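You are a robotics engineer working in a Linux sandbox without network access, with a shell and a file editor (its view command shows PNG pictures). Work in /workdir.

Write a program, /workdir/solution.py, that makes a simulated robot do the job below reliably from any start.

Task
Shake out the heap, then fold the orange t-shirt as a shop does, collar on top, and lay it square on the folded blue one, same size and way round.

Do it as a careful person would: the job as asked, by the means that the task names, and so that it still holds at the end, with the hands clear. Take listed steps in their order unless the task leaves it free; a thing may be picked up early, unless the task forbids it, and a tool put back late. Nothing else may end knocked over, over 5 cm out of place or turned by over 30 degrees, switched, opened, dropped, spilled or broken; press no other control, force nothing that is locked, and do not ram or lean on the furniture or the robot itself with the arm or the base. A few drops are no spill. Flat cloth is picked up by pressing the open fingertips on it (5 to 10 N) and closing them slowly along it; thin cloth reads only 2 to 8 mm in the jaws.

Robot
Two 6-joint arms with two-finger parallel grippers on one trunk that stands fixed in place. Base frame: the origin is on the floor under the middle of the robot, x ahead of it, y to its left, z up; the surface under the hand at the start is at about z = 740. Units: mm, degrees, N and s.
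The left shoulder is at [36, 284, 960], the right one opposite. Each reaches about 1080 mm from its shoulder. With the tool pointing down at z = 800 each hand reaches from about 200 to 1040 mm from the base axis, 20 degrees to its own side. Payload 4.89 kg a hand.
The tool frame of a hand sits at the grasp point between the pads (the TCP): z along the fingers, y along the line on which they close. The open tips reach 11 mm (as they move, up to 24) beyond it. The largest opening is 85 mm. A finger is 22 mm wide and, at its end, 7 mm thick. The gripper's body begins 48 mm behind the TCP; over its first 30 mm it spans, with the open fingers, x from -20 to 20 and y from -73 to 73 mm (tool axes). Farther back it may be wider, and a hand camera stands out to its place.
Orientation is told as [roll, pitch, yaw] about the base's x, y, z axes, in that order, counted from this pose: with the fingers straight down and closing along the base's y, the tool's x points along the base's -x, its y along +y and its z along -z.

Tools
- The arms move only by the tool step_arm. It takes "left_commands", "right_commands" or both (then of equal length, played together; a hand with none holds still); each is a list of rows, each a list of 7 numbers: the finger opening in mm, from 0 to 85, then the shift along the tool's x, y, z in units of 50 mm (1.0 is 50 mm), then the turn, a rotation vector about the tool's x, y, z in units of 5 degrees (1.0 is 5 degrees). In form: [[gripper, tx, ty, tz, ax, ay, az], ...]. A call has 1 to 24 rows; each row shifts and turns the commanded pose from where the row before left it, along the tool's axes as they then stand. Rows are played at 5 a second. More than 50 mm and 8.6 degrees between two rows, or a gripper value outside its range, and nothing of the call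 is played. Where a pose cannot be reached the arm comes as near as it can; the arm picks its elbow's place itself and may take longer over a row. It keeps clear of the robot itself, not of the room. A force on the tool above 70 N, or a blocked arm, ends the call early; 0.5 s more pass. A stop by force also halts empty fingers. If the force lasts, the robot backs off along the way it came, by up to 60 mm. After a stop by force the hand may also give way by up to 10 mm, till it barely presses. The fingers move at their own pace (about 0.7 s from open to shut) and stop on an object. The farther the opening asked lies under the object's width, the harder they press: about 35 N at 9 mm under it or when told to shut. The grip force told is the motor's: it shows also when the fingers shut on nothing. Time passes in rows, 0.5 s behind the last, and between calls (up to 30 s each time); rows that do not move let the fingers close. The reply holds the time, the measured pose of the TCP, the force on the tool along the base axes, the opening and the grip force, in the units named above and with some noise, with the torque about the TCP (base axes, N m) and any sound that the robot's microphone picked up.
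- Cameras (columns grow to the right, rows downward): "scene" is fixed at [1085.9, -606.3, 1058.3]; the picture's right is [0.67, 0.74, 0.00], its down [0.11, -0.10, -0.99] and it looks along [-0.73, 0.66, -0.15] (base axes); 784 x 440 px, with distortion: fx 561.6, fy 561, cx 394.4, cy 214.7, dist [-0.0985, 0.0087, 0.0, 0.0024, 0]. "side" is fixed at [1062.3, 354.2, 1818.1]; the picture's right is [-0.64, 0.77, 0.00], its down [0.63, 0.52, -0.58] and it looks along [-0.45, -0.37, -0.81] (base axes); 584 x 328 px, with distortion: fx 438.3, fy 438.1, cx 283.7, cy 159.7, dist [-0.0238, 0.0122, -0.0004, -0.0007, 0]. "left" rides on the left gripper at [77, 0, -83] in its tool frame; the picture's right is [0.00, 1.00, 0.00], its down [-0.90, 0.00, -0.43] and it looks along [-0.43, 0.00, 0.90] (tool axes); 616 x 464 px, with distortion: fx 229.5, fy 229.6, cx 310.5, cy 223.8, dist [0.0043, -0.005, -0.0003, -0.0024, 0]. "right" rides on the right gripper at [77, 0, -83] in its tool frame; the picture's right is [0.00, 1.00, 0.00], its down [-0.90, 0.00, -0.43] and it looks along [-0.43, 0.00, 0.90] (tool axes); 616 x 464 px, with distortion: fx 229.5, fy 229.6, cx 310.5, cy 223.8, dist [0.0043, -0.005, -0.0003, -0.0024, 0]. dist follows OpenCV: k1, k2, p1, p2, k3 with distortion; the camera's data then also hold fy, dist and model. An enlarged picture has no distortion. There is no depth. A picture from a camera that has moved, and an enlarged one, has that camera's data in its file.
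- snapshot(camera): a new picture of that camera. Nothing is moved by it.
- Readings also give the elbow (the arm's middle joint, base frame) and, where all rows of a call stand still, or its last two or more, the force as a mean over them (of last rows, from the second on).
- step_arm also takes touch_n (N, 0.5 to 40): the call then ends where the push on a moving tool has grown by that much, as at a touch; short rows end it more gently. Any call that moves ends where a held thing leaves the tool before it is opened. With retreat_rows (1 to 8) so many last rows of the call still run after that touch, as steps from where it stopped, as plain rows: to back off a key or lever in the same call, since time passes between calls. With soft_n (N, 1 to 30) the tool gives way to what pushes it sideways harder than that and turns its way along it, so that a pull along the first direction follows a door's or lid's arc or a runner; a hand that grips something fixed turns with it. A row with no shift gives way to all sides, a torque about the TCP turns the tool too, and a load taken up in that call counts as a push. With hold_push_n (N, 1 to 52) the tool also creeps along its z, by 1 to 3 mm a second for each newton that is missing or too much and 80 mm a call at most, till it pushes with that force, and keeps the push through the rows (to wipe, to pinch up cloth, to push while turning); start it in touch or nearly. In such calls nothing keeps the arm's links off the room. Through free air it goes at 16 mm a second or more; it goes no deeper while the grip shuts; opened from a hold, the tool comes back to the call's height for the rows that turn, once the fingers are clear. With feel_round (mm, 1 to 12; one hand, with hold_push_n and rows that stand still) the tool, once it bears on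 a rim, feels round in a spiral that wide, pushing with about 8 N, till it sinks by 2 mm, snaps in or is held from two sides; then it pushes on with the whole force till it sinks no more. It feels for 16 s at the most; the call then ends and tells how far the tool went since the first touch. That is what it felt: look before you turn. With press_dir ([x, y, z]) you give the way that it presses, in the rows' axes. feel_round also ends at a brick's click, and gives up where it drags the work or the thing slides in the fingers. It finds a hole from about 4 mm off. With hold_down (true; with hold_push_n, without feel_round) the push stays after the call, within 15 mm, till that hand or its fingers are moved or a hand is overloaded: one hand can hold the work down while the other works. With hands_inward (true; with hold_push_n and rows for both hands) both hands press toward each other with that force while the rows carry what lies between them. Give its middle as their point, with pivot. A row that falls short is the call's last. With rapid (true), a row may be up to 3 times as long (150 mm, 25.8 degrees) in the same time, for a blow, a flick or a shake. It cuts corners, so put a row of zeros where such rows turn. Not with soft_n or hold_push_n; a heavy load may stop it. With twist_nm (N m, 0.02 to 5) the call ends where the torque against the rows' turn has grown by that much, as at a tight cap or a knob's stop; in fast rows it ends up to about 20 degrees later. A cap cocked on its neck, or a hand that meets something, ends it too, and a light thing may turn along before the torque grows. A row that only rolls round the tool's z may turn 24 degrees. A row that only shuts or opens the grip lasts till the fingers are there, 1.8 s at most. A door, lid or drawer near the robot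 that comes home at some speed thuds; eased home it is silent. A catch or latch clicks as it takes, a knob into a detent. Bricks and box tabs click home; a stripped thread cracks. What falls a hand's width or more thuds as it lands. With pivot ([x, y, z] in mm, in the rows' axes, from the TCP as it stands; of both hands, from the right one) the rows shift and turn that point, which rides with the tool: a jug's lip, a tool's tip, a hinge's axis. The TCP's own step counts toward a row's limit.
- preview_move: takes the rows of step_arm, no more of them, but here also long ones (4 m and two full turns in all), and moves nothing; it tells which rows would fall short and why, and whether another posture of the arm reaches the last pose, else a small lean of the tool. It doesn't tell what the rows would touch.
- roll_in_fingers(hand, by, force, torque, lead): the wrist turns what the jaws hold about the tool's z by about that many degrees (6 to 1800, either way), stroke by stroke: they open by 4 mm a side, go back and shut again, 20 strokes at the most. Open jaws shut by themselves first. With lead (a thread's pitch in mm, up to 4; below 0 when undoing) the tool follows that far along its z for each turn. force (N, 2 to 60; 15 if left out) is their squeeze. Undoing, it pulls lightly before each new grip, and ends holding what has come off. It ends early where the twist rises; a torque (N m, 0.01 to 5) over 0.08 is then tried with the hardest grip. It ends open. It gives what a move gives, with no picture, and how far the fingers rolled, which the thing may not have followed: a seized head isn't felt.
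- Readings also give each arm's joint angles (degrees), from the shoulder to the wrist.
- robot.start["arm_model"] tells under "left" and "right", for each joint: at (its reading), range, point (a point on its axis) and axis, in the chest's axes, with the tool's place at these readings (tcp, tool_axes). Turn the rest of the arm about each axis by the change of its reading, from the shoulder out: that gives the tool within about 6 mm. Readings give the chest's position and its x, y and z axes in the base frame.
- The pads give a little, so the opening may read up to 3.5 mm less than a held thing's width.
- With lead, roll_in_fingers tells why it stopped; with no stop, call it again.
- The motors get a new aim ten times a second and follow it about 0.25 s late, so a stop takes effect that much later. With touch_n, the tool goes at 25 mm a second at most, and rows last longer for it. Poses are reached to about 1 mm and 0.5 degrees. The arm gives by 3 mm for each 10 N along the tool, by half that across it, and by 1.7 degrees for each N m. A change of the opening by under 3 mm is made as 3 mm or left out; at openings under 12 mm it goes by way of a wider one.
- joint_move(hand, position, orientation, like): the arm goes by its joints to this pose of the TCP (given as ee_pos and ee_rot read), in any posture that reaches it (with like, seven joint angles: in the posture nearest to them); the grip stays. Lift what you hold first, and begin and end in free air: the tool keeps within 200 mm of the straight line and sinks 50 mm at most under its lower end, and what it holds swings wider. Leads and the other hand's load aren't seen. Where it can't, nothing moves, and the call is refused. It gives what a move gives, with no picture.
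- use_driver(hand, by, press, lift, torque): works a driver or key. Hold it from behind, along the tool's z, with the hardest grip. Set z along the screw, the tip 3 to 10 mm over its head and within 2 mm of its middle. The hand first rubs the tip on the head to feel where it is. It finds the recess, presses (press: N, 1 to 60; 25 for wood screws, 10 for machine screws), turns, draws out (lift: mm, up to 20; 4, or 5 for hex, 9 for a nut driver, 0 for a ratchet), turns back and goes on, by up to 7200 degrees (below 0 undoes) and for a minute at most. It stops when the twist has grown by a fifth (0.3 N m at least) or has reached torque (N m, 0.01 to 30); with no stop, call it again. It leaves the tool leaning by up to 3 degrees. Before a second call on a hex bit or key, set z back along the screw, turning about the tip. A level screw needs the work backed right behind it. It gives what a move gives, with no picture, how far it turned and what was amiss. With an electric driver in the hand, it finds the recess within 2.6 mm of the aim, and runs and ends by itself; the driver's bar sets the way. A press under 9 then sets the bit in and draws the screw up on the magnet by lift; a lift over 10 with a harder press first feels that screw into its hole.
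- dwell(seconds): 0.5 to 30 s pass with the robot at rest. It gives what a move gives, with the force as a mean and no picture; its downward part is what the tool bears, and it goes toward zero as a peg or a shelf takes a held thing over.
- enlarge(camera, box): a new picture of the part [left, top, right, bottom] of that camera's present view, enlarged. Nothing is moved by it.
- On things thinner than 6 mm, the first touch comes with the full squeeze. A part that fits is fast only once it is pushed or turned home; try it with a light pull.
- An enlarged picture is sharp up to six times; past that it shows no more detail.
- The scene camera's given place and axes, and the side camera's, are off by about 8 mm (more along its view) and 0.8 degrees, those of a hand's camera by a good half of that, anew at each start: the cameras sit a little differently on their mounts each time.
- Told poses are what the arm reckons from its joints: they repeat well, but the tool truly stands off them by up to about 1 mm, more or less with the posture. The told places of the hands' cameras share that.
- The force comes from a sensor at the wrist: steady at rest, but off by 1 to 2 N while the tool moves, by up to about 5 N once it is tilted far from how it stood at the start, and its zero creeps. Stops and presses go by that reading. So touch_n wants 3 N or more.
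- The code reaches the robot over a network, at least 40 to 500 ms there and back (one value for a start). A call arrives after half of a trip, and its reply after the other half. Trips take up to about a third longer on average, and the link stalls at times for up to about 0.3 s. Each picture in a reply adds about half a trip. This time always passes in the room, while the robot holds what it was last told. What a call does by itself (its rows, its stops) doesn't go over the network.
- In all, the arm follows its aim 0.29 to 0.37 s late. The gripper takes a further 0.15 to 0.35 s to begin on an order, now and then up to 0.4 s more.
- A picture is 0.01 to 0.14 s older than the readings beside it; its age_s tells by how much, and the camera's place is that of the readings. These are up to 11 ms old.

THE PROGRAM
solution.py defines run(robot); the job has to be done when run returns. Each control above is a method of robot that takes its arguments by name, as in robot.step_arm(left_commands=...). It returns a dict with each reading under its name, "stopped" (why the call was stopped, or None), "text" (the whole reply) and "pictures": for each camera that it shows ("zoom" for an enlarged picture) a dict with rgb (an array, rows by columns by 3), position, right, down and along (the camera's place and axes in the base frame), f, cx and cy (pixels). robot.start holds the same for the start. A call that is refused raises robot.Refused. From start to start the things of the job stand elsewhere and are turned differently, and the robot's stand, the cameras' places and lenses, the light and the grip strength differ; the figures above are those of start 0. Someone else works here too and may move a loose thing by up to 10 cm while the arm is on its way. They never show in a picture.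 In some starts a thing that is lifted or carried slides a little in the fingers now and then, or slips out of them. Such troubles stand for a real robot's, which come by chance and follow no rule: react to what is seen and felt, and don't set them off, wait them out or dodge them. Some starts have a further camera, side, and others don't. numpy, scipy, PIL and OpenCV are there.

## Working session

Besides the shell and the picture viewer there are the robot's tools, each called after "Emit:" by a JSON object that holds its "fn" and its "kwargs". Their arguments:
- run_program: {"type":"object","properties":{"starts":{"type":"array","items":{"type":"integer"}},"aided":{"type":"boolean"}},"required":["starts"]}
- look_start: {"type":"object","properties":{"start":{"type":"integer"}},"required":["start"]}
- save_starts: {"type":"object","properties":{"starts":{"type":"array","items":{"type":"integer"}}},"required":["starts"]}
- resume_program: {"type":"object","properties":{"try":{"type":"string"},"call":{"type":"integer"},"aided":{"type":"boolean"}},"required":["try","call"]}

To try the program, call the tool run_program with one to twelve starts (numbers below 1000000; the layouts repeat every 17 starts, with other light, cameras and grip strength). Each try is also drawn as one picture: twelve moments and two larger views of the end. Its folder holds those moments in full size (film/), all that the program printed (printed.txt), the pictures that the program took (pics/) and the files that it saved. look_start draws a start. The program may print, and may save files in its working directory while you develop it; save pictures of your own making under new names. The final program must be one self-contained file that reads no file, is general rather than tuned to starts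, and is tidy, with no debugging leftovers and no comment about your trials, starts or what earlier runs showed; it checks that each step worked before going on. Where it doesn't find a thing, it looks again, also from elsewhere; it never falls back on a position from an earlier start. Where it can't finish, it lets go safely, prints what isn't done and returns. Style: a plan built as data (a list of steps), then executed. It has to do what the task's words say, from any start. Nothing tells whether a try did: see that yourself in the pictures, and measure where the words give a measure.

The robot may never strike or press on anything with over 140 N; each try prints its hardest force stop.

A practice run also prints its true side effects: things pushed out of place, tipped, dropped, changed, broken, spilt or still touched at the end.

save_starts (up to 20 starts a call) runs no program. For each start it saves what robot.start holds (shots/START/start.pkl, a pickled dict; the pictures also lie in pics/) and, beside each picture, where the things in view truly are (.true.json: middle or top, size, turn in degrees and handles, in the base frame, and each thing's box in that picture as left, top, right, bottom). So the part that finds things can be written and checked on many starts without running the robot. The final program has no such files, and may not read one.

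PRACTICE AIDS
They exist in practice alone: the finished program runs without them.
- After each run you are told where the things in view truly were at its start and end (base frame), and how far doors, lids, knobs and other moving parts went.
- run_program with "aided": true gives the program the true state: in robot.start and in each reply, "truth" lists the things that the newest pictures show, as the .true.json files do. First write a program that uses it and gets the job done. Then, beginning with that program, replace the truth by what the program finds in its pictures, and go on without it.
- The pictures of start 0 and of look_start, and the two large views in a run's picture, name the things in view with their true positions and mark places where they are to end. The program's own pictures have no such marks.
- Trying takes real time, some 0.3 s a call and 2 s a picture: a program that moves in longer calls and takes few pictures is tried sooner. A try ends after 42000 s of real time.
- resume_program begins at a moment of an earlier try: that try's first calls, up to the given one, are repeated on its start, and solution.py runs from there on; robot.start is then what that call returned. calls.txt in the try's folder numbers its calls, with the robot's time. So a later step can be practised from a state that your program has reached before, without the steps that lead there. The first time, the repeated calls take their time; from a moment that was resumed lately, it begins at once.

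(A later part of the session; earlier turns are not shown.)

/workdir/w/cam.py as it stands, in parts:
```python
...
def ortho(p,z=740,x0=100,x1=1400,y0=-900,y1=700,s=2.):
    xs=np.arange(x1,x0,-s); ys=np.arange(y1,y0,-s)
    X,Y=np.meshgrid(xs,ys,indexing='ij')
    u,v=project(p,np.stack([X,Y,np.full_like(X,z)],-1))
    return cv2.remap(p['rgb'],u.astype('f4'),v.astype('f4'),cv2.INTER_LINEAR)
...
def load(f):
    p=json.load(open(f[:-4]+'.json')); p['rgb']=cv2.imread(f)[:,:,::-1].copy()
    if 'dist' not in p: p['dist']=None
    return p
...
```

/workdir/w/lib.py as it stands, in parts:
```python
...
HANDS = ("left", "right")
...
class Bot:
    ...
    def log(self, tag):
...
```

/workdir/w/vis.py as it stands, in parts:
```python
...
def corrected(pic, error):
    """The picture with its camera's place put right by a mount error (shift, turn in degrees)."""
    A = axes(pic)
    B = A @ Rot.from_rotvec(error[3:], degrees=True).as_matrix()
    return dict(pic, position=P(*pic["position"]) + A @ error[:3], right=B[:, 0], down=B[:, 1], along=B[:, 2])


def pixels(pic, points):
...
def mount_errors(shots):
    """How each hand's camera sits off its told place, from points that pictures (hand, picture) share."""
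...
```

```bash
cd /workdir; cat w/e4.py; cat w/vis.py; cat w/cam.py; cat w/tops.py; cat w/sheet.py
```

```text
def open_up(b, cy, x0):
    T = b.truth(); oc = np.array(T['own_corners'])
    l, r = oc[3], oc[2]
    a = heading(r - l)
    pinch(b, {'left': (l, a), 'right': (r, a + 180)}, w=35, high=150)
    X = x0 + 200
    def go(*w, **kw):
        return b.move({h: [(P(q[0], cy + s * q[2], TZ + q[1]), tool(-90 * s), q[3] if len(q) > 3 else 0, *q[4:]) for q in w] for h, s in (('left', 1), ('right', -1))}, **kw)
    go((X, 400, 195), step=80, rapid=True); b.log('up')
    half = 205
    go((X, 450, half), (X, 340, half), (X, 340, half), (X, 450, half), (X, 450, half), (X, 340, half), (X, 340, half), (X, 420, half), step=140, rapid=True); b.log('shake')
    go((x0 + 300, 330, half), (x0 + 100, 120, half), (x0, 12, half), (x0, 12, half, 45), (x0, 60, half + 20, 45)); b.log('lay')


def frame(b):
    T = b.truth(); oc = np.array(T['own_corners'])[:, :2]
    o = (oc[0] + oc[1]) / 2
    v = unit(oc[0] - oc[1]); u = P(-v[1], v[0])
    if u @ (P(*T['neck'][:2]) - o) < 0: u = -u
    if v[1] < 0: v = -v
    b.note('   frame', np.round(o), round(heading(u)), 'uv', [np.round([(q - o) @ u, (q - o) @ v]).astype(int).tolist() for q in [*oc, P(*T['neck'][:2])]])
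    return o, u, v, oc


def arc(a, c, z0=0, z1=10, k=0.8, n=6):
    d = np.linalg.norm(c - a)
    return [at(a + (c - a) * (1 - np.cos(t)) / 2, k * d / 2 * np.sin(t) + z0 + (z1 - z0) * t / np.pi) for t in np.linspace(0, np.pi, n + 1)[1:]]


def carry(b, jobs, k=0.8, z1=10, w=30):
    """jobs: hand -> (from, to, R at end)"""
    paths = {}
    for h, (a, c, R1) in jobs.items():
        R0 = b.want[h]; R1 = R0 if R1 is None else R1
        pts = arc(a, c, z1=z1, k=k); rv = Rot.from_matrix(R0.T @ R1).as_rotvec()
        paths[h] = [(q, R0 @ Rot.from_rotvec(rv * (i + 1) / len(pts)).as_matrix(), 0) for i, q in enumerate(pts)]
        paths[h] += [(None, None, w), (pts[-1] - 40 * R1[:, 2], None, w), (pts[-1] - 40 * R1[:, 2] + 50 * UP, None, w)]
    b.move(paths); b.log('carry')


def run(robot):
    b = Bot(robot)
    b.log('start')
    key = {(692, 298): 4, (624, 243): 3, (534, 173): 2, (595, 181): 10, (549, 111): 11, (517, 217): 14}[tuple(np.round(b.r['left_ee_pos'][:2]).astype(int))]
    cy = {4: -170, 3: -170, 2: -220, 10: -170, 11: -320, 14: -170}[key]
    edge = {4: 415, 3: 310, 2: 265, 10: 230, 11: 250, 14: 230}[key]
    shoulders = key in (2, 10)
    open_up(b, cy, edge + (70 if not shoulders else 220))
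    top(b, 'right', (edge + 280, cy))
    o, u, v, oc = frame(b)
    S = (('left', 1), ('right', -1))
    def go(*w, yaw=90, **kw):
        return b.move({h: [(P(q[0], cy + s * q[2], TZ + q[1]), tool(-yaw * s), q[3] if len(q) > 3 else 0, *q[4:]) for q in w] for h, s in S}, **kw)
    if not shoulders:
        yaw = {4: 90, 3: 90, 11: 0, 14: 45}[key]
        ins = {90: (26, 15), 0: (15, 26), 45: (24, 24)}[yaw]
        pinch(b, {h: (o + ins[0] * u + s * (156 - ins[1]) * v, heading(-u) - s * yaw) for h, s in S}, w=35)
        half = 156 - ins[1] - (0 if yaw == 90 else 14 if yaw == 0 else 8)
        xh = edge + 480
        if key != 3:
            go((edge + 200, 470, half), yaw=yaw, step=70, rapid=True); b.log('up'); b.snap('scene'); b.snap('side')
            go((edge + 80, 430, half), (xh - 110, 110, half), (xh, 8, half), (xh, 8, half, 35), (xh + 15, 60, half, 35), yaw=yaw); b.log('lay')
        else:
            go((edge + 250, 200, half), (edge + 150, 330, half), (xh - 50, 100, half), (xh + 60, 8, half), (xh + 60, 8, half, 35), (xh + 75, 60, half, 35), yaw=yaw); b.log('lay')
    else:
        n = P(*b.truth()['neck'][:2])
        lat = 110 if key == 2 else 140
        pinch(b, {h: (n + (38 if key == 2 else 50) * u + s * lat * v, heading(-u) - s * 90) for h, s in S}, w=25, press=-2.5 if key == 2 else 0)
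        go((edge + 250, 470, lat), step=70, rapid=True); b.log('up'); b.snap('scene'); b.snap('side')
        go((edge + 450, 400, lat), (edge + 170, 110, lat), (edge + 60, 8, lat), (edge + 60, 8, lat, 35), (edge + 50, 60, lat, 35)); b.log('lay')
    top(b, 'right', (edge + 280, cy))
    o, u, v, oc = frame(b)
    def sleeves(inner):
        for h, s in S:
            t = max(oc[2:], key=lambda q: s * (q - o) @ v)
            a = t - s * v * 20 - u * 35 if not inner else o + 300 * u + s * 165 * v
            c = a - 2 * s * v * (s * (a - o) @ v - 88)
            pinch(b, {h: (a, heading(-u) - s * 90)}, w=30)
            carry(b, {h: (a, c, lean(b.want[h], -s * v, 20))})
            b.move({h: [(b.pos(h) + P(*(s * v * 200), 50), None, None)]}, step=140, rapid=True)
    def hems():
        for h, s in S:
            a = o + 25 * u + s * 143 * v
            c = a - 2 * s * v * (143 - 88)
            pinch(b, {h: (a, heading(-u) - s * 90)}, w=30)
            carry(b, {h: (a, c, lean(b.want[h], -s * v, 20))})
            b.move({h: [(b.pos(h) + P(*(s * v * 200), 50), None, None)]}, step=140, rapid=True)
    sleeves(key in (3, 11, 2))
    top(b, 'right', (edge + 280, cy)); frame(b)

from scipy.optimize import least_squares


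def axes(pic):
    return np.array([pic["right"], pic["down"], pic["along"]], float).T


def lens(pic):
    K = np.array([[pic["f"], 0, pic["cx"]], [0, pic.get("fy", pic["f"]), pic["cy"]], [0, 0, 1.0]])
    return K, np.zeros(5) if pic.get("dist") is None else np.array(pic["dist"], float)


def corrected(pic, error):
    """The picture with its camera's place put right by a mount error (shift, turn in degrees)."""
    A = axes(pic)
    B = A @ Rot.from_rotvec(error[3:], degrees=True).as_matrix()
    return dict(pic, position=P(*pic["position"]) + A @ error[:3], right=B[:, 0], down=B[:, 1], along=B[:, 2])


def pixels(pic, points):
    K, (k1, k2, p1, p2, k3) = lens(pic)
    q = (points - P(*pic["position"])) @ axes(pic)
    z = np.maximum(q[..., 2], 1e-3)
    x, y = np.clip(q[..., 0] / z, -3, 3), np.clip(q[..., 1] / z, -3, 3)
    r2 = x * x + y * y
    g = 1 + k1 * r2 + k2 * r2 ** 2 + k3 * r2 ** 3
    u = K[0, 0] * (x * g + 2 * p1 * x * y + p2 * (r2 + 2 * x * x)) + K[0, 2]
    v = K[1, 1] * (y * g + p1 * (r2 + 2 * y * y) + 2 * p2 * x * y) + K[1, 2]
    return np.where(r2 < 3.2, u, -1e4), v


def rays(pic, uv):
    xy = cv2.undistortPoints(np.asarray(uv, float).reshape(-1, 1, 2), *lens(pic))[:, 0]
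    return np.c_[xy, np.ones(len(xy))]


def mount_errors(shots):
    """How each hand's camera sits off its told place, from points that pictures (hand, picture) share."""
    sift = cv2.SIFT_create(1500, contrastThreshold=0.015, enable_precise_upscale=True)
    found = []
    for _, pic in shots:
        keys, desc = sift.detectAndCompute(cv2.cvtColor(pic["rgb"], cv2.COLOR_RGB2GRAY), None)
        found.append((rays(pic, [k.pt for k in keys]), desc))
    pairs = []
    for i in range(len(shots)):
        for j in range(i):
            best = cv2.BFMatcher().knnMatch(found[i][1], found[j][1], k=2)
            good = [a for a, b in best if a.distance < 0.8 * b.distance]
            pairs.append((i, j, found[i][0][[m.queryIdx for m in good]], found[j][0][[m.trainIdx for m in good]]))

    def split(e):
        return {"left": e[:6], "right": e[6:]}

    def meet(e):
        """For each pair of rays: by how many pixels they miss, how far off they meet, and how high."""
        pics = [corrected(pic, split(e)[h]) for h, pic in shots]
        out = []
        for i, j, a, b in pairs:
            p, q = pics[i], pics[j]
            a, b, base = a @ axes(p).T, b @ axes(q).T, q["position"] - p["position"]
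            n = np.cross(a, b)
            nn = np.maximum((n * n).sum(1), 1e-9)
            s, t = (np.cross(base, b) * n).sum(1) / nn, (np.cross(base, a) * n).sum(1) / nn
            scale = p["f"] / np.maximum(abs(s + t) / 2, 1)
            z = p["position"][2] + s * a[:, 2]
            out.append(np.c_[n @ base / np.sqrt(nn) * scale, np.minimum(s, t), z, z * scale * np.sqrt(nn) / (a * a).sum(1)])
        return np.vstack(out).T

    error, prior = np.zeros(12), np.tile([4, 4, 4, 0.45, 0.45, 0.45], 2)
    for gate in (8.0, 3.0, 1.5):
        miss, far, z, off_floor = meet(error)
        use = (abs(miss) < gate) & (far > 200) & (z > -150)
        floor = use & (abs(off_floor) < gate) & (z < 100)

        def residuals(e):
            m = meet(e)
            return np.r_[m[0][use] / 0.8, m[3][floor] / 1.6, e / prior]

        error = least_squares(residuals, error, loss="soft_l1", x_scale=prior).x
    if DEBUG: print('   n',use.sum(),floor.sum(),np.std(miss[use]).round(2))
    return split(error)
DEBUG=False
import numpy as np, cv2
def project(p,P):
    P=np.asarray(P,float); d=P-np.asarray(p['position'])
    z=d@np.asarray(p['along']); zz=np.where(z>1,z,1e-3)
    x=d@np.asarray(p['right'])/zz; y=d@np.asarray(p['down'])/zz
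    k=p.get('dist')
    r2=x*x+y*y
    if k is not None:
        k1,k2,p1,p2,k3=k; g=1+k1*r2+k2*r2**2+k3*r2**3
        x,y=x*g+2*p1*x*y+p2*(r2+2*x*x), y*g+p1*(r2+2*y*y)+2*p2*x*y
    u=p['f']*x+p['cx']; v=p.get('fy',p['f'])*y+p['cy']
    bad=(z<=1)|(r2>3.5)
    return np.where(bad,-1e4,u),np.where(bad,-1e4,v)
def ortho(p,z=740,x0=100,x1=1400,y0=-900,y1=700,s=2.):
    xs=np.arange(x1,x0,-s); ys=np.arange(y1,y0,-s)
    X,Y=np.meshgrid(xs,ys,indexing='ij')
    u,v=project(p,np.stack([X,Y,np.full_like(X,z)],-1))
    return cv2.remap(p['rgb'],u.astype('f4'),v.astype('f4'),cv2.INTER_LINEAR)
import json
def load(f):
    p=json.load(open(f[:-4]+'.json')); p['rgb']=cv2.imread(f)[:,:,::-1].copy()
    if 'dist' not in p: p['dist']=None
    return p
def grid(im,x1,y1,s,step=50):
    H,W=im.shape[:2]
    for x in range(-500,1600,step):
        r=int((x1-x)/s)
        if 0<=r<H: cv2.line(im,(0,r),(8,r),(255,255,0),1); cv2.putText(im,str(x),(10,r+4),0,.35,(255,255,0),1)
        for y in range(-1000,1000,step):
            c=int((y1-y)/s)
            if 0<=r<H and 0<=c<W: cv2.circle(im,(c,r),1,(255,255,255),-1)
    for y in range(-1000,1000,step):
        c=int((y1-y)/s)
        if 0<=c<W: cv2.putText(im,str(y),(c-12,12),0,.35,(255,255,0),1)
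    return im
import sys,glob; sys.path.insert(0,'w')
from cam import *
# usage: tops.py run size [first last] : ortho crops centred on the orange cloth, one row per start
run=sys.argv[1]; N=int(sys.argv[2]); sl=slice(*[int(a) if a!='_' else None for a in sys.argv[3:5]]) if len(sys.argv)>3 else slice(None)
span=float(sys.argv[5]) if len(sys.argv)>5 else 620
rows=[]
for d in sorted(glob.glob(f'runs/{run}_*')):
    ims=[]
    for f in sorted(glob.glob(d+'/pics/*zoom.png'))[sl]:
        p=load(f); c=ortho(p,745,100,1200,-900,700,5.).astype(int)
        m=(c[...,0]>1.55*c[...,1])&(c[...,0]>2.3*c[...,2])&(c[...,0]>120)
        n,l,st,ce=cv2.connectedComponentsWithStats(m.astype('u1'))
        if n>1:
            k=1+np.argmax(st[1:,4]); x=1200-5*(st[k,1]+st[k,3]/2); y=700-5*(st[k,0]+st[k,2]/2)
        else: x,y=600,0
        im=cv2.resize(ortho(p,745,x-span/2,x+span/2,y-span/2,y+span/2,span/N/1.5),(N,N),interpolation=cv2.INTER_AREA)
        cv2.putText(im,d.split('start')[-1]+':'+f.split('/')[-1][:3],(2,14),0,.5,(255,255,0),1); ims.append(im)
    if ims: rows.append(ims)
n=max(map(len,rows)); rows=[r+[np.zeros((N,N,3),'u1')]*(n-len(r)) for r in rows]
img=np.hstack([np.vstack(r) for r in rows]) if n<=len(rows) else np.vstack([np.hstack(r) for r in rows])
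cv2.imwrite('w/o.jpg',img[:,:,::-1],[1,90])
import cv2,sys,glob,numpy as np,os
# usage: sheet.py out cols width files...
out,cols,W=sys.argv[1],int(sys.argv[2]),int(sys.argv[3]); fs=sys.argv[4:]
H=int(W*.75); ims=[]
for f in fs:
    im=cv2.imread(f); s=min(W/im.shape[1],H/im.shape[0]); im=cv2.resize(im,None,fx=s,fy=s,interpolation=cv2.INTER_AREA)
    im=np.pad(im[:H,:W],((0,max(0,H-im.shape[0])),(0,max(0,W-im.shape[1])),(0,0)))
    cv2.putText(im,f.replace('runs/','').replace('pics/','').replace('start','s')[:-4],(3,14),0,.45,(0,255,255),1); ims.append(im)
while len(ims)%cols: ims.append(np.zeros_like(ims[0]))
cv2.imwrite(out,np.vstack([np.hstack(ims[i:i+cols]) for i in range(0,len(ims),cols)]),[1,88])
```

View /workdir/start0/pics/000_side.png

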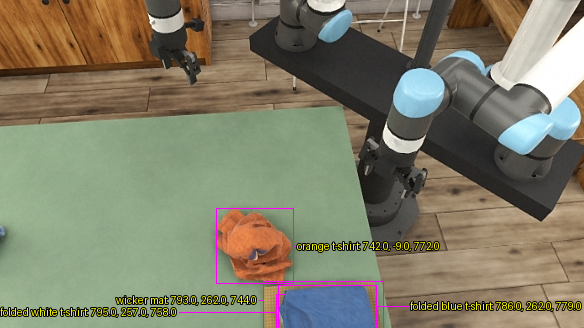

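```bash
cd /workdir; python3 w/tops.py 006 300; cat shots/0/*.true.json | head -120; ls shots/0 shots/0/pics runs/006_start3 runs/006_start3/pics; cat runs/006_start3/calls.txt
```

```text
runs/006_start3:
calls.txt
film
film.png
log.txt
pics
printed.txt
solution.py

runs/006_start3/pics:
000_left.json
000_left.png
000_right.json
000_right.png
000_scene.json
000_scene.png
000_side.json
000_side.png
008_zoom.json
008_zoom.png
014_zoom.json
014_zoom.png
025_zoom.json
025_zoom.png

shots/0:
pics
start.pkl

shots/0/pics:
000_left.json
000_left.png
000_left.true.json
000_right.json
000_right.png
000_right.true.json
000_scene.json
000_scene.png
000_scene.true.json
000_side.json
000_side.png
000_side.true.json
1 3.7 s step_arm
2 6.0 s step_arm
3 8.6 s step_arm
4 13.5 s step_arm
5 15.9 s step_arm
6 16.2 s enlarge
7 20.1 s step_arm
8 26.2 s step_arm
9 29.4 s step_arm
10 29.6 s enlarge
11 33.3 s step_arm
12 36.9 s step_arm
13 38.2 s step_arm
14 41.9 s step_arm
15 46.4 s step_arm
16 47.7 s step_arm
17 50.8 s step_arm
18 51.1 s enlargecat: 'shots/0/*.true.json': No such file or directory
```

View /workdir/w/o.jpg

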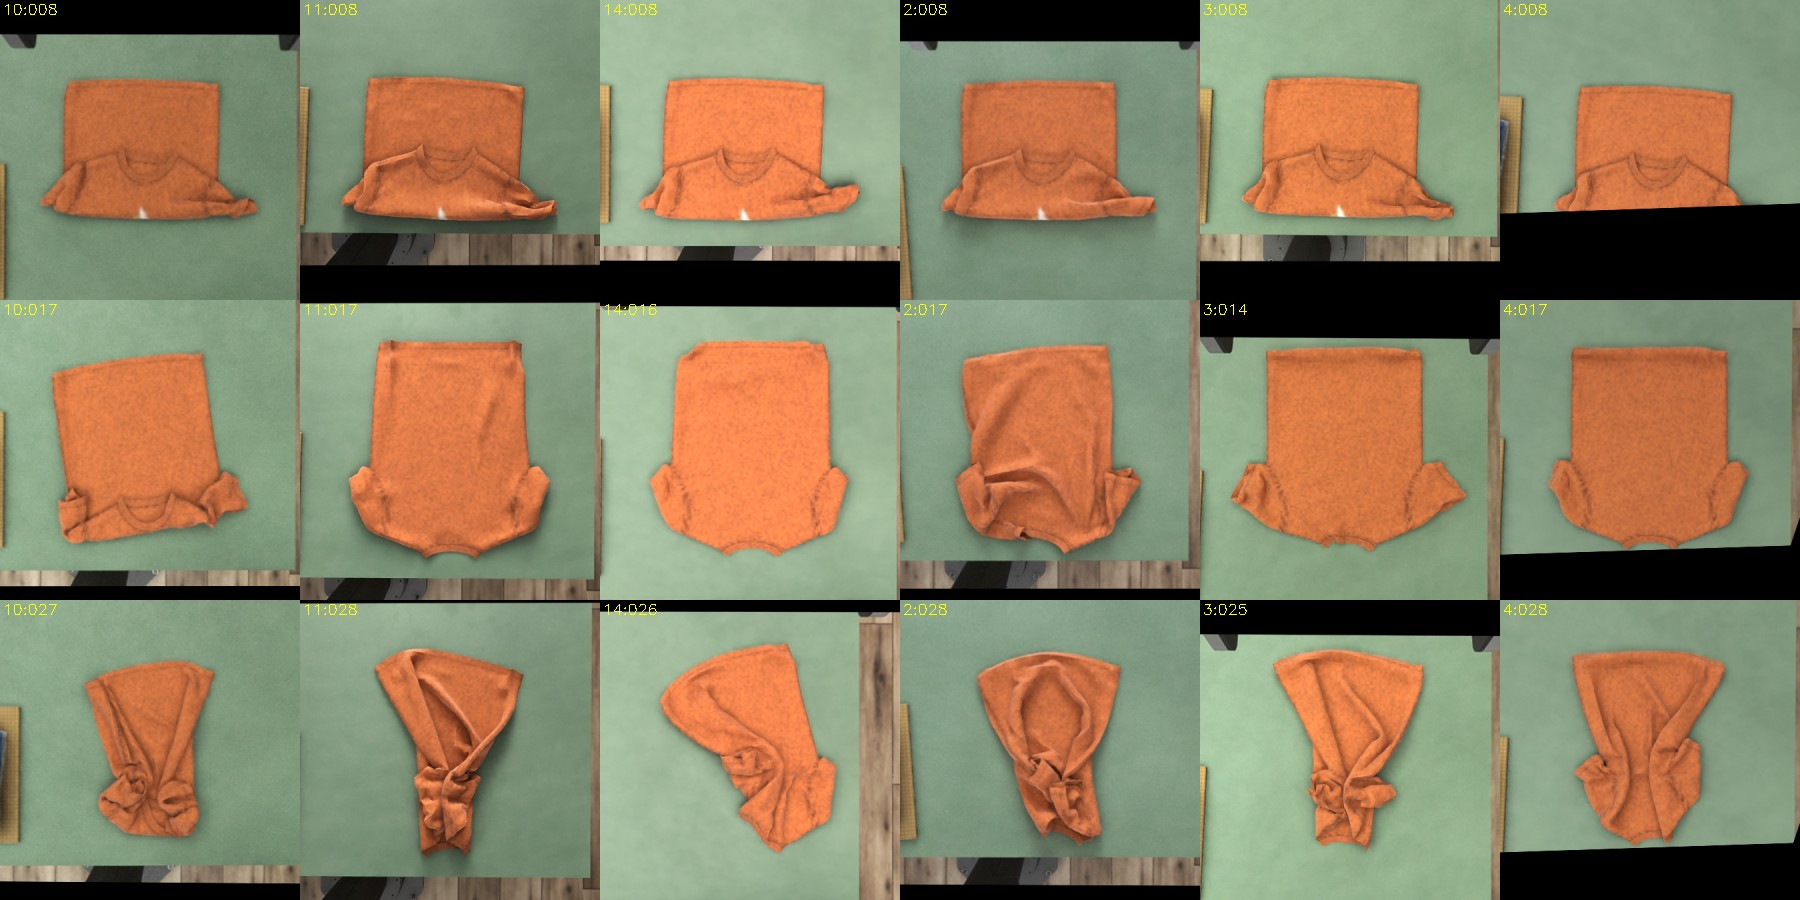

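```bash
cd /workdir; python3 - <<'E'
import json,glob,sys,pickle,numpy as np,cv2
sys.path.insert(0,'w')
from cam import *
print(open('shots/0/pics/000_scene.true.json').read()[:2500])
ims=[]
for s in range(17):
    st=pickle.load(open(f'shots/{s}/start.pkl','rb'))
    T={}
    for f in glob.glob(f'shots/{s}/pics/*.true.json'):
        j=json.load(open(f))
        for t in (j if isinstance(j,list) else j.get('things',[])): T[t['name']]=t
    b=[t for n,t in T.items() if 'blue t' in n][0]; o=[t for n,t in T.items() if 'orange' in n][0]
    print(s,list(st['pictures']),{k:b[k] for k in b if k not in('name','box')}, o.get('middle',o.get('top')))
E
```

```text
{"time_s": 0.0, "things": [{"name": "orange t-shirt", "centre": [742.0, -9.0, 772.0], "corners": [[711.0, 99.0, 744.0], [688.0, -125.0, 748.0], [777.0, -112.0, 742.0], [767.0, 110.0, 743.0]], "top_z": 851.0, "own_corners": [[685.0, 46.0, 741.0], [740.0, -2.0, 741.0], [703.0, -113.0, 741.0], [761.0, 83.0, 741.0]], "lies_open": 0.21, "neck": [782.0, -86.0, 745.0], "box": [469, 303, 642, 430]}, {"name": "folded blue t-shirt", "centre": [786.0, 262.0, 779.0], "size": [189.0, 229.0, 21.0], "yaw": -135.0, "tilt": 0, "foot_top_z": [769.0, 790.0], "box": [606, 294, 773, 351]}, {"name": "folded white t-shirt", "centre": [795.0, 257.0, 758.0], "size": [189.0, 229.0, 21.0], "yaw": -138.0, "tilt": 0, "foot_top_z": [746.0, 770.0], "box": [612, 307, 777, 368]}, {"name": "wicker mat", "centre": [793.0, 262.0, 744.0], "size": [230.0, 280.0, 8.0], "yaw": -137.0, "tilt": 0, "foot_top_z": [740.0, 748.0], "box": [603, 307, 805, 389]}]}
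0 ['scene', 'right', 'left', 'side'] {'centre': [786.0, 262.0, 779.0], 'size': [189.0, 229.0, 21.0], 'yaw': -135.0, 'tilt': 0, 'foot_top_z': [769.0, 790.0]} None
1 ['scene', 'right', 'left', 'side'] {'centre': [830.0, 360.0, 779.0], 'size': [189.0, 229.0, 21.0], 'yaw': -134.0, 'tilt': 0, 'foot_top_z': [769.0, 790.0]} None
2 ['scene', 'right', 'left', 'side'] {'centre': [429.0, 191.0, 779.0], 'size': [189.0, 229.0, 21.0], 'yaw': -85.0, 'tilt': 0, 'foot_top_z': [769.0, 790.0]} None
3 ['scene', 'right', 'left', 'side'] {'centre': [474.0, 240.0, 779.0], 'size': [189.0, 229.0, 21.0], 'yaw': -91.0, 'tilt': 0, 'foot_top_z': [769.0, 790.0]} None
4 ['scene', 'right', 'left', 'side'] {'centre': [581.0, 248.0, 779.0], 'size': [189.0, 229.0, 21.0], 'yaw': -91.0, 'tilt': 0, 'foot_top_z': [769.0, 790.0]} NoneTraceback (most recent call last):
  File "<stdin>", line 12, in <module>
IndexError: list index out of range
```

```bash
cd /workdir; python3 - <<'E'
import json,glob,sys,pickle,numpy as np,cv2
sys.path.insert(0,'w')
from cam import *
ims=[]
for s in range(17):
    st=pickle.load(open(f'shots/{s}/start.pkl','rb'))
    T={}
    for f in glob.glob(f'shots/{s}/pics/*.true.json'):
        for t in json.load(open(f))['things']: T[t['name']]=t
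    b=T.get('folded blue t-shirt',{}); o=T.get('orange t-shirt',{})
    print(s,b.get('centre'),b.get('yaw'),o.get('centre'),[ (n,t['centre'][:2]) for n,t in T.items() if 'shirt' not in n and 'mat' not in n])
    acc=np.zeros((325,400,3));w=np.zeros((325,400,1))
    for c,wt in (('side',1e-2),('left',1),('right',1),('scene',1e-4)):
        if c in st['pictures']:
            p=dict(st['pictures'][c])
            if c in('left','right'):
                p['rgb']=p['rgb'].copy(); p['rgb'][255:]=0
            im=ortho(p,740,100,1400,-900,700,4.).astype(float); m=(im.sum(2,keepdims=True)>0); m=cv2.erode(m.astype('u1'),np.ones((3,3)))[...,None]*wt
            acc+=im*m; w+=m
    im=(acc/np.maximum(w,1e-9)).astype('u1')
    def px(q): return (int((700-q[1])/4),int((1400-q[0])/4))
    for y in (420,-420): cv2.circle(im,px((60,y)),int(915/4),(255,255,0),1)
    if b:
        a=np.radians(b['yaw']); e=np.array([np.cos(a),np.sin(a)]); f=np.array([-e[1],e[0]]); c=np.array(b['centre'][:2])
        cv2.polylines(im,[np.array([px(c+i*94*e+j*114*f) for i,j in((1,1),(1,-1),(-1,-1),(-1,1))])],True,(255,0,255),1); cv2.line(im,px(c),px(c+114*f),(255,0,255),1)
    cv2.putText(im,str(s),(5,20),0,.7,(255,255,0),2); ims.append(im)
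ims+= [np.zeros_like(ims[0])]*3
cv2.imwrite('w/o.jpg',np.vstack([np.hstack(ims[i:i+5]) for i in range(0,20,5)])[:,:,::-1],[1,88])
E
```

```text
0 [786.0, 262.0, 779.0] -135.0 [742.0, -9.0, 772.0] []
1 [830.0, 360.0, 779.0] -134.0 [781.0, 4.0, 772.0] []
2 [429.0, 191.0, 779.0] -85.0 [621.0, -122.0, 772.0] []
3 [474.0, 240.0, 779.0] -91.0 [626.0, -50.0, 772.0] [('coffee mill crank', [970.0, 496.0])]
4 [581.0, 248.0, 779.0] -91.0 [776.0, -64.0, 772.0] [('coffee mill crank', [1070.0, 496.0])]
5 None None [826.0, -89.0, 772.0] []
6 [872.0, 254.0, 779.0] -137.0 [820.0, -109.0, 772.0] []
7 [837.0, 290.0, 779.0] -133.0 [768.0, -96.0, 772.0] []
8 None None [767.0, -97.0, 772.0] []
9 [842.0, 283.0, 779.0] -134.0 [793.0, -91.0, 772.0] []
10 [395.0, 245.0, 779.0] -89.0 [556.0, -78.0, 772.0] [('coffee mill crank', [870.0, 496.0])]
11 [415.0, 95.0, 779.0] -90.0 [603.0, -207.0, 772.0] [('coffee mill crank', [920.0, 346.0])]
12 [860.0, 323.0, 779.0] -130.0 [784.0, -49.0, 772.0] []
13 [536.0, 96.0, 779.0] -88.0 [679.0, -181.0, 772.0] []
14 [395.0, 245.0, 779.0] -89.0 [570.0, -87.0, 772.0] []
15 [469.0, -59.0, 779.0] -93.0 [688.0, -353.0, 772.0] []
16 [877.0, 389.0, 779.0] -134.0 [790.0, 21.0, 772.0] []
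```

View /workdir/w/o.jpg

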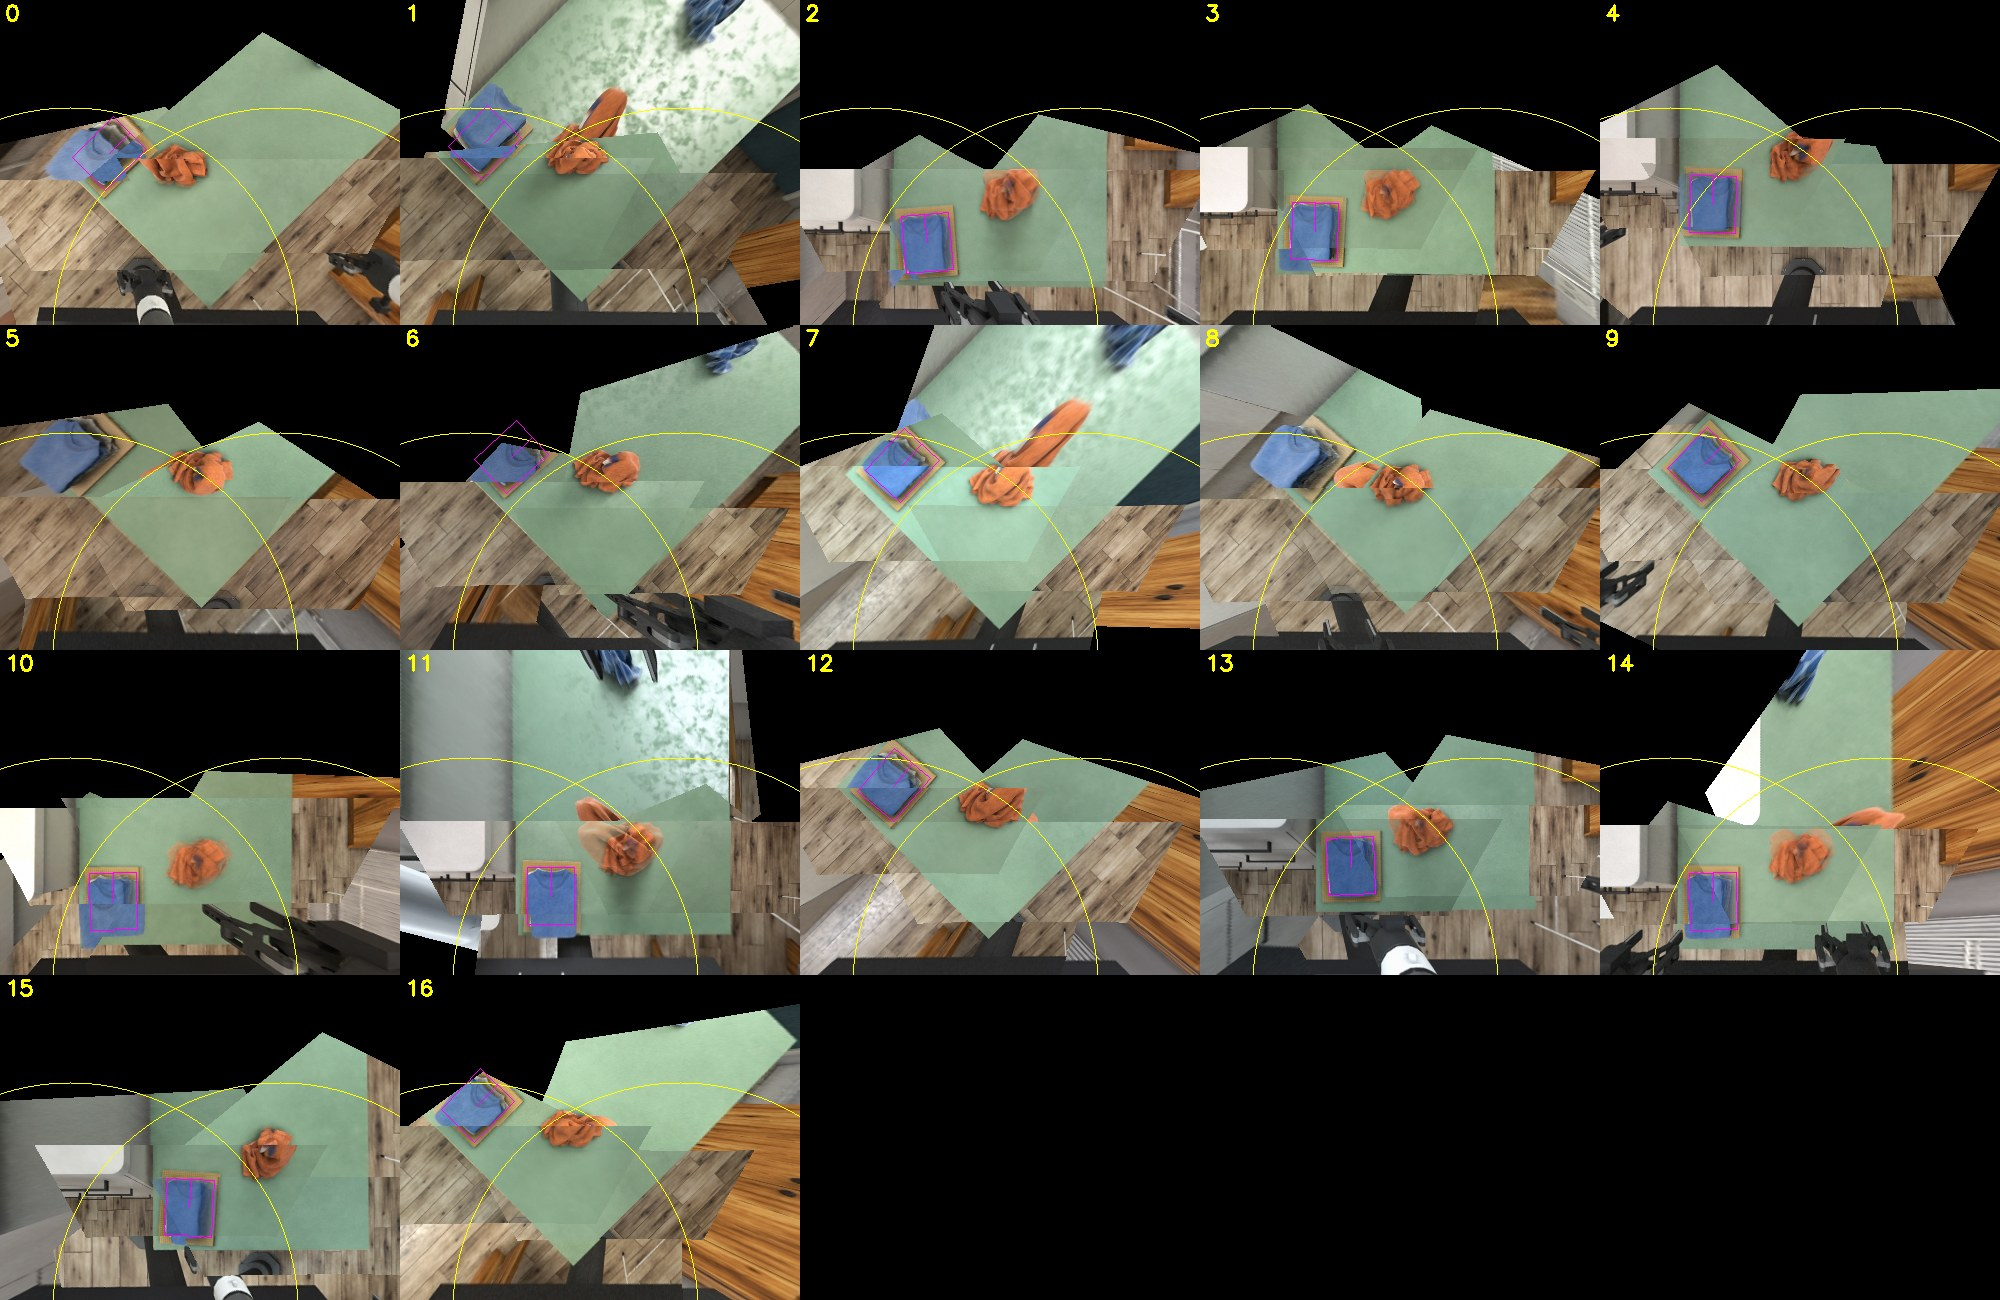

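```bash
cd /workdir; python3 - <<'E'
import pickle,glob,numpy as np,json
for f in sorted(glob.glob('runs/007*/survey.pkl')):
    d=pickle.load(open(f,'rb'))
    T=d['truth']
    if isinstance(T,dict): T=list(T.values())
    fl=[]
    for t in T:
        fl+= t if isinstance(t,list) else [t]
    print(f,{t['name'][:11]:(t['centre'][:2],t.get('yaw')) for t in fl})
st=pickle.load(open('shots/0/start.pkl','rb'))
print(json.dumps(st['arm_model']['left'])[:1800])
E
cat w/e5.py
```

```text
runs/007_start0/survey.pkl {'orange t-sh': ([742.0, -9.0], None)}
runs/007_start11/survey.pkl {'orange t-sh': ([603.0, -207.0], None)}
runs/007_start15/survey.pkl {'orange t-sh': ([688.0, -353.0], None)}
runs/007_start16/survey.pkl {'orange t-sh': ([790.0, 21.0], None)}
runs/007_start4/survey.pkl {'orange t-sh': ([776.0, -64.0], None)}
runs/007_start5/survey.pkl {'orange t-sh': ([826.0, -89.0], None)}
runs/007_start7/survey.pkl {'orange t-sh': ([768.0, -96.0], None)}
runs/007_start8/survey.pkl {'orange t-sh': ([767.0, -97.0], None)}
{"at": [9.96, 2.68, 0.0, 105.18, 107.92, 89.99, 9.94], "range": [[-170.0, 170.0], [-95.0, 112.0], [0.0, 0.0], [2.0, 164.0], [-66.0, 273.0], [-170.0, 170.0], [-175.0, 175.0]], "point": [[60.0, 420.0, 0.0], [36.1, 284.1, 0.0], [36.1, 284.1, 0.0], [78.4, 409.7, 424.5], [445.9, 345.2, 304.3], [423.9, 220.1, 304.3], [522.5, 202.7, 204.4]], "axis": [[0.0, 0.0, -1.0], [0.1729, 0.9849, 0.0], [0.0, 0.0, 0.0], [0.1729, 0.9849, 0.0], [-0.1729, -0.9849, 0.0], [0.9849, -0.1729, 0.0011], [-0.001, 0.0004, 1.0]], "slides": [false, false, false, false, false, false, false], "tcp": [522.6, 202.7, 62.4], "tool_axes": [[-1.0, 0.0002, -0.001], [0.0002, 1.0, -0.0004], [0.001, -0.0004, -1.0]]}

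import pickle
def run(robot):
    b = Bot(robot)
    out = {'start': {k: v for k, v in robot.start.items()}, 'views': []}
    for (x, y, z), yaw, pitch in [((480, 230, 1230), -75, 0), ((400, 300, 1150), 50, 0), ((560, 220, 1250), 0, 8)]:
        ok = b.move({h: [(P(x, s * y - 60, z), tool(s * yaw, pitch), 85)] for h, s in (('left', 1), ('right', -1))}, step=140, rapid=True)
        out['views'].append({h: b.snap(h) for h in HANDS}); b.log('v')
    r = robot.preview_move(left_commands=[[85, 0, -9.5, 0, 0, 0, 0]], right_commands=[[85, 0, 0, 0, 0, 0, 0]]); b.note({k: v for k, v in r.items() if k != 'truth'})
    out['truth'] = b.r['truth']
    pickle.dump(out, open('survey.pkl', 'wb'))
```

```bash
cd /workdir; cat > w/t1.py <<'E'
import pickle,glob
exec(open('w/lib.py').read()); exec(open('w/vis.py').read())
ims=[]
for f in sorted(glob.glob('runs/007*/survey.pkl')):
    d=pickle.load(open(f,'rb'))
    shots=[(h,d['start']['pictures'][h]) for h in HANDS]+[(h,v[h]) for v in d['views'] for h in HANDS]
    e=mount_errors(shots)
    xs=np.arange(1300,100,-3.);ys=np.arange(700,-900,-3.); X,Y=np.meshgrid(xs,ys,indexing='ij'); G=np.stack([X,Y,X*0+740],-1)
    best=np.zeros(X.shape); im=np.zeros(X.shape+(3,),'u1')
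    for h,p in shots:
        p=corrected(p,e[h]); u,v=pixels(p,G); ok=(u>1)&(u<614)&(v>1)&(v<255)
        dd=G-p['position']; w=ok*(-dd[...,2]/np.linalg.norm(dd,axis=-1))
        o=cv2.remap(p['rgb'],u.astype('f4'),v.astype('f4'),1); im[w>best]=o[w>best]; best=np.maximum(best,w)
    cv2.putText(im,f[9:16],(5,20),0,.7,(255,255,0),2); ims.append(im)
cv2.imwrite('w/o.jpg',np.vstack([np.hstack(ims[i:i+4]) for i in range(0,8,4)])[:,:,::-1],[1,88])
E
python3 w/t1.py
```

```text
(no output)
```

View /workdir/w/o.jpg

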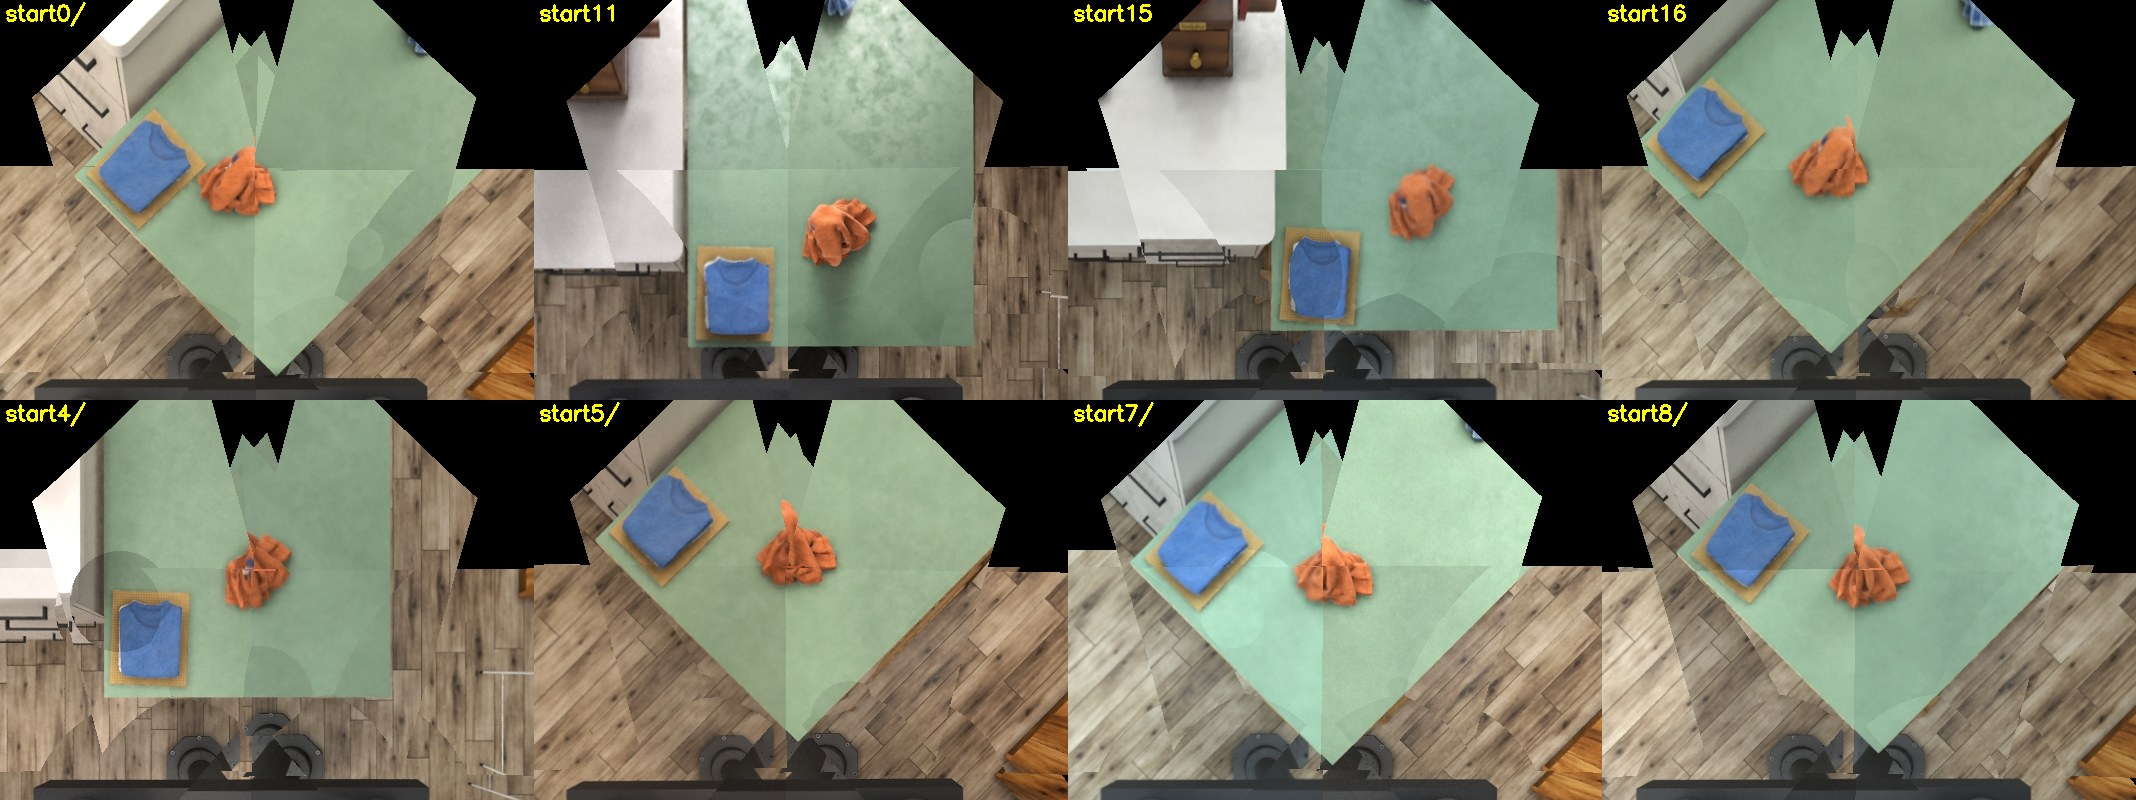

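```bash
cd /workdir; cat > w/t2.py <<'E'
import pickle,glob
exec(open('w/lib.py').read()); exec(open('w/vis.py').read())
pics=[]
for f in sorted(glob.glob('runs/007*/survey.pkl')):
    d=pickle.load(open(f,'rb'))
    for h in HANDS: pics.append(np.vstack([v[h]['rgb'][:255] for v in d['views']]))
out=[]
for im in pics:
    q=np.log(cv2.blur(im,(2,2)).astype(float)+8); a=q[...,0]-q[...,1]; b=q[...,2]-q[...,1]
    H=np.histogram2d(-b.ravel(),a.ravel(),bins=(220,220),range=((-1.1,1.1),(-1,1.2)))[0]
    I=np.clip(np.log1p(H)*45,0,255).astype('u1'); I=cv2.cvtColor(I,cv2.COLOR_GRAY2BGR); I[110,::3]=(0,255,0); I[::3,100]=(0,255,0); I[::3,150]=(0,0,255); I[::3,50]=(0,0,255);I[60,::3]=(0,0,255);I[160,::3]=(0,0,255)
    out.append(I)
cv2.imwrite('w/o.jpg',np.vstack([np.hstack(out[i:i+8]) for i in (0,8)]))
E
python3 w/t2.py
```

```text
(no output)
```

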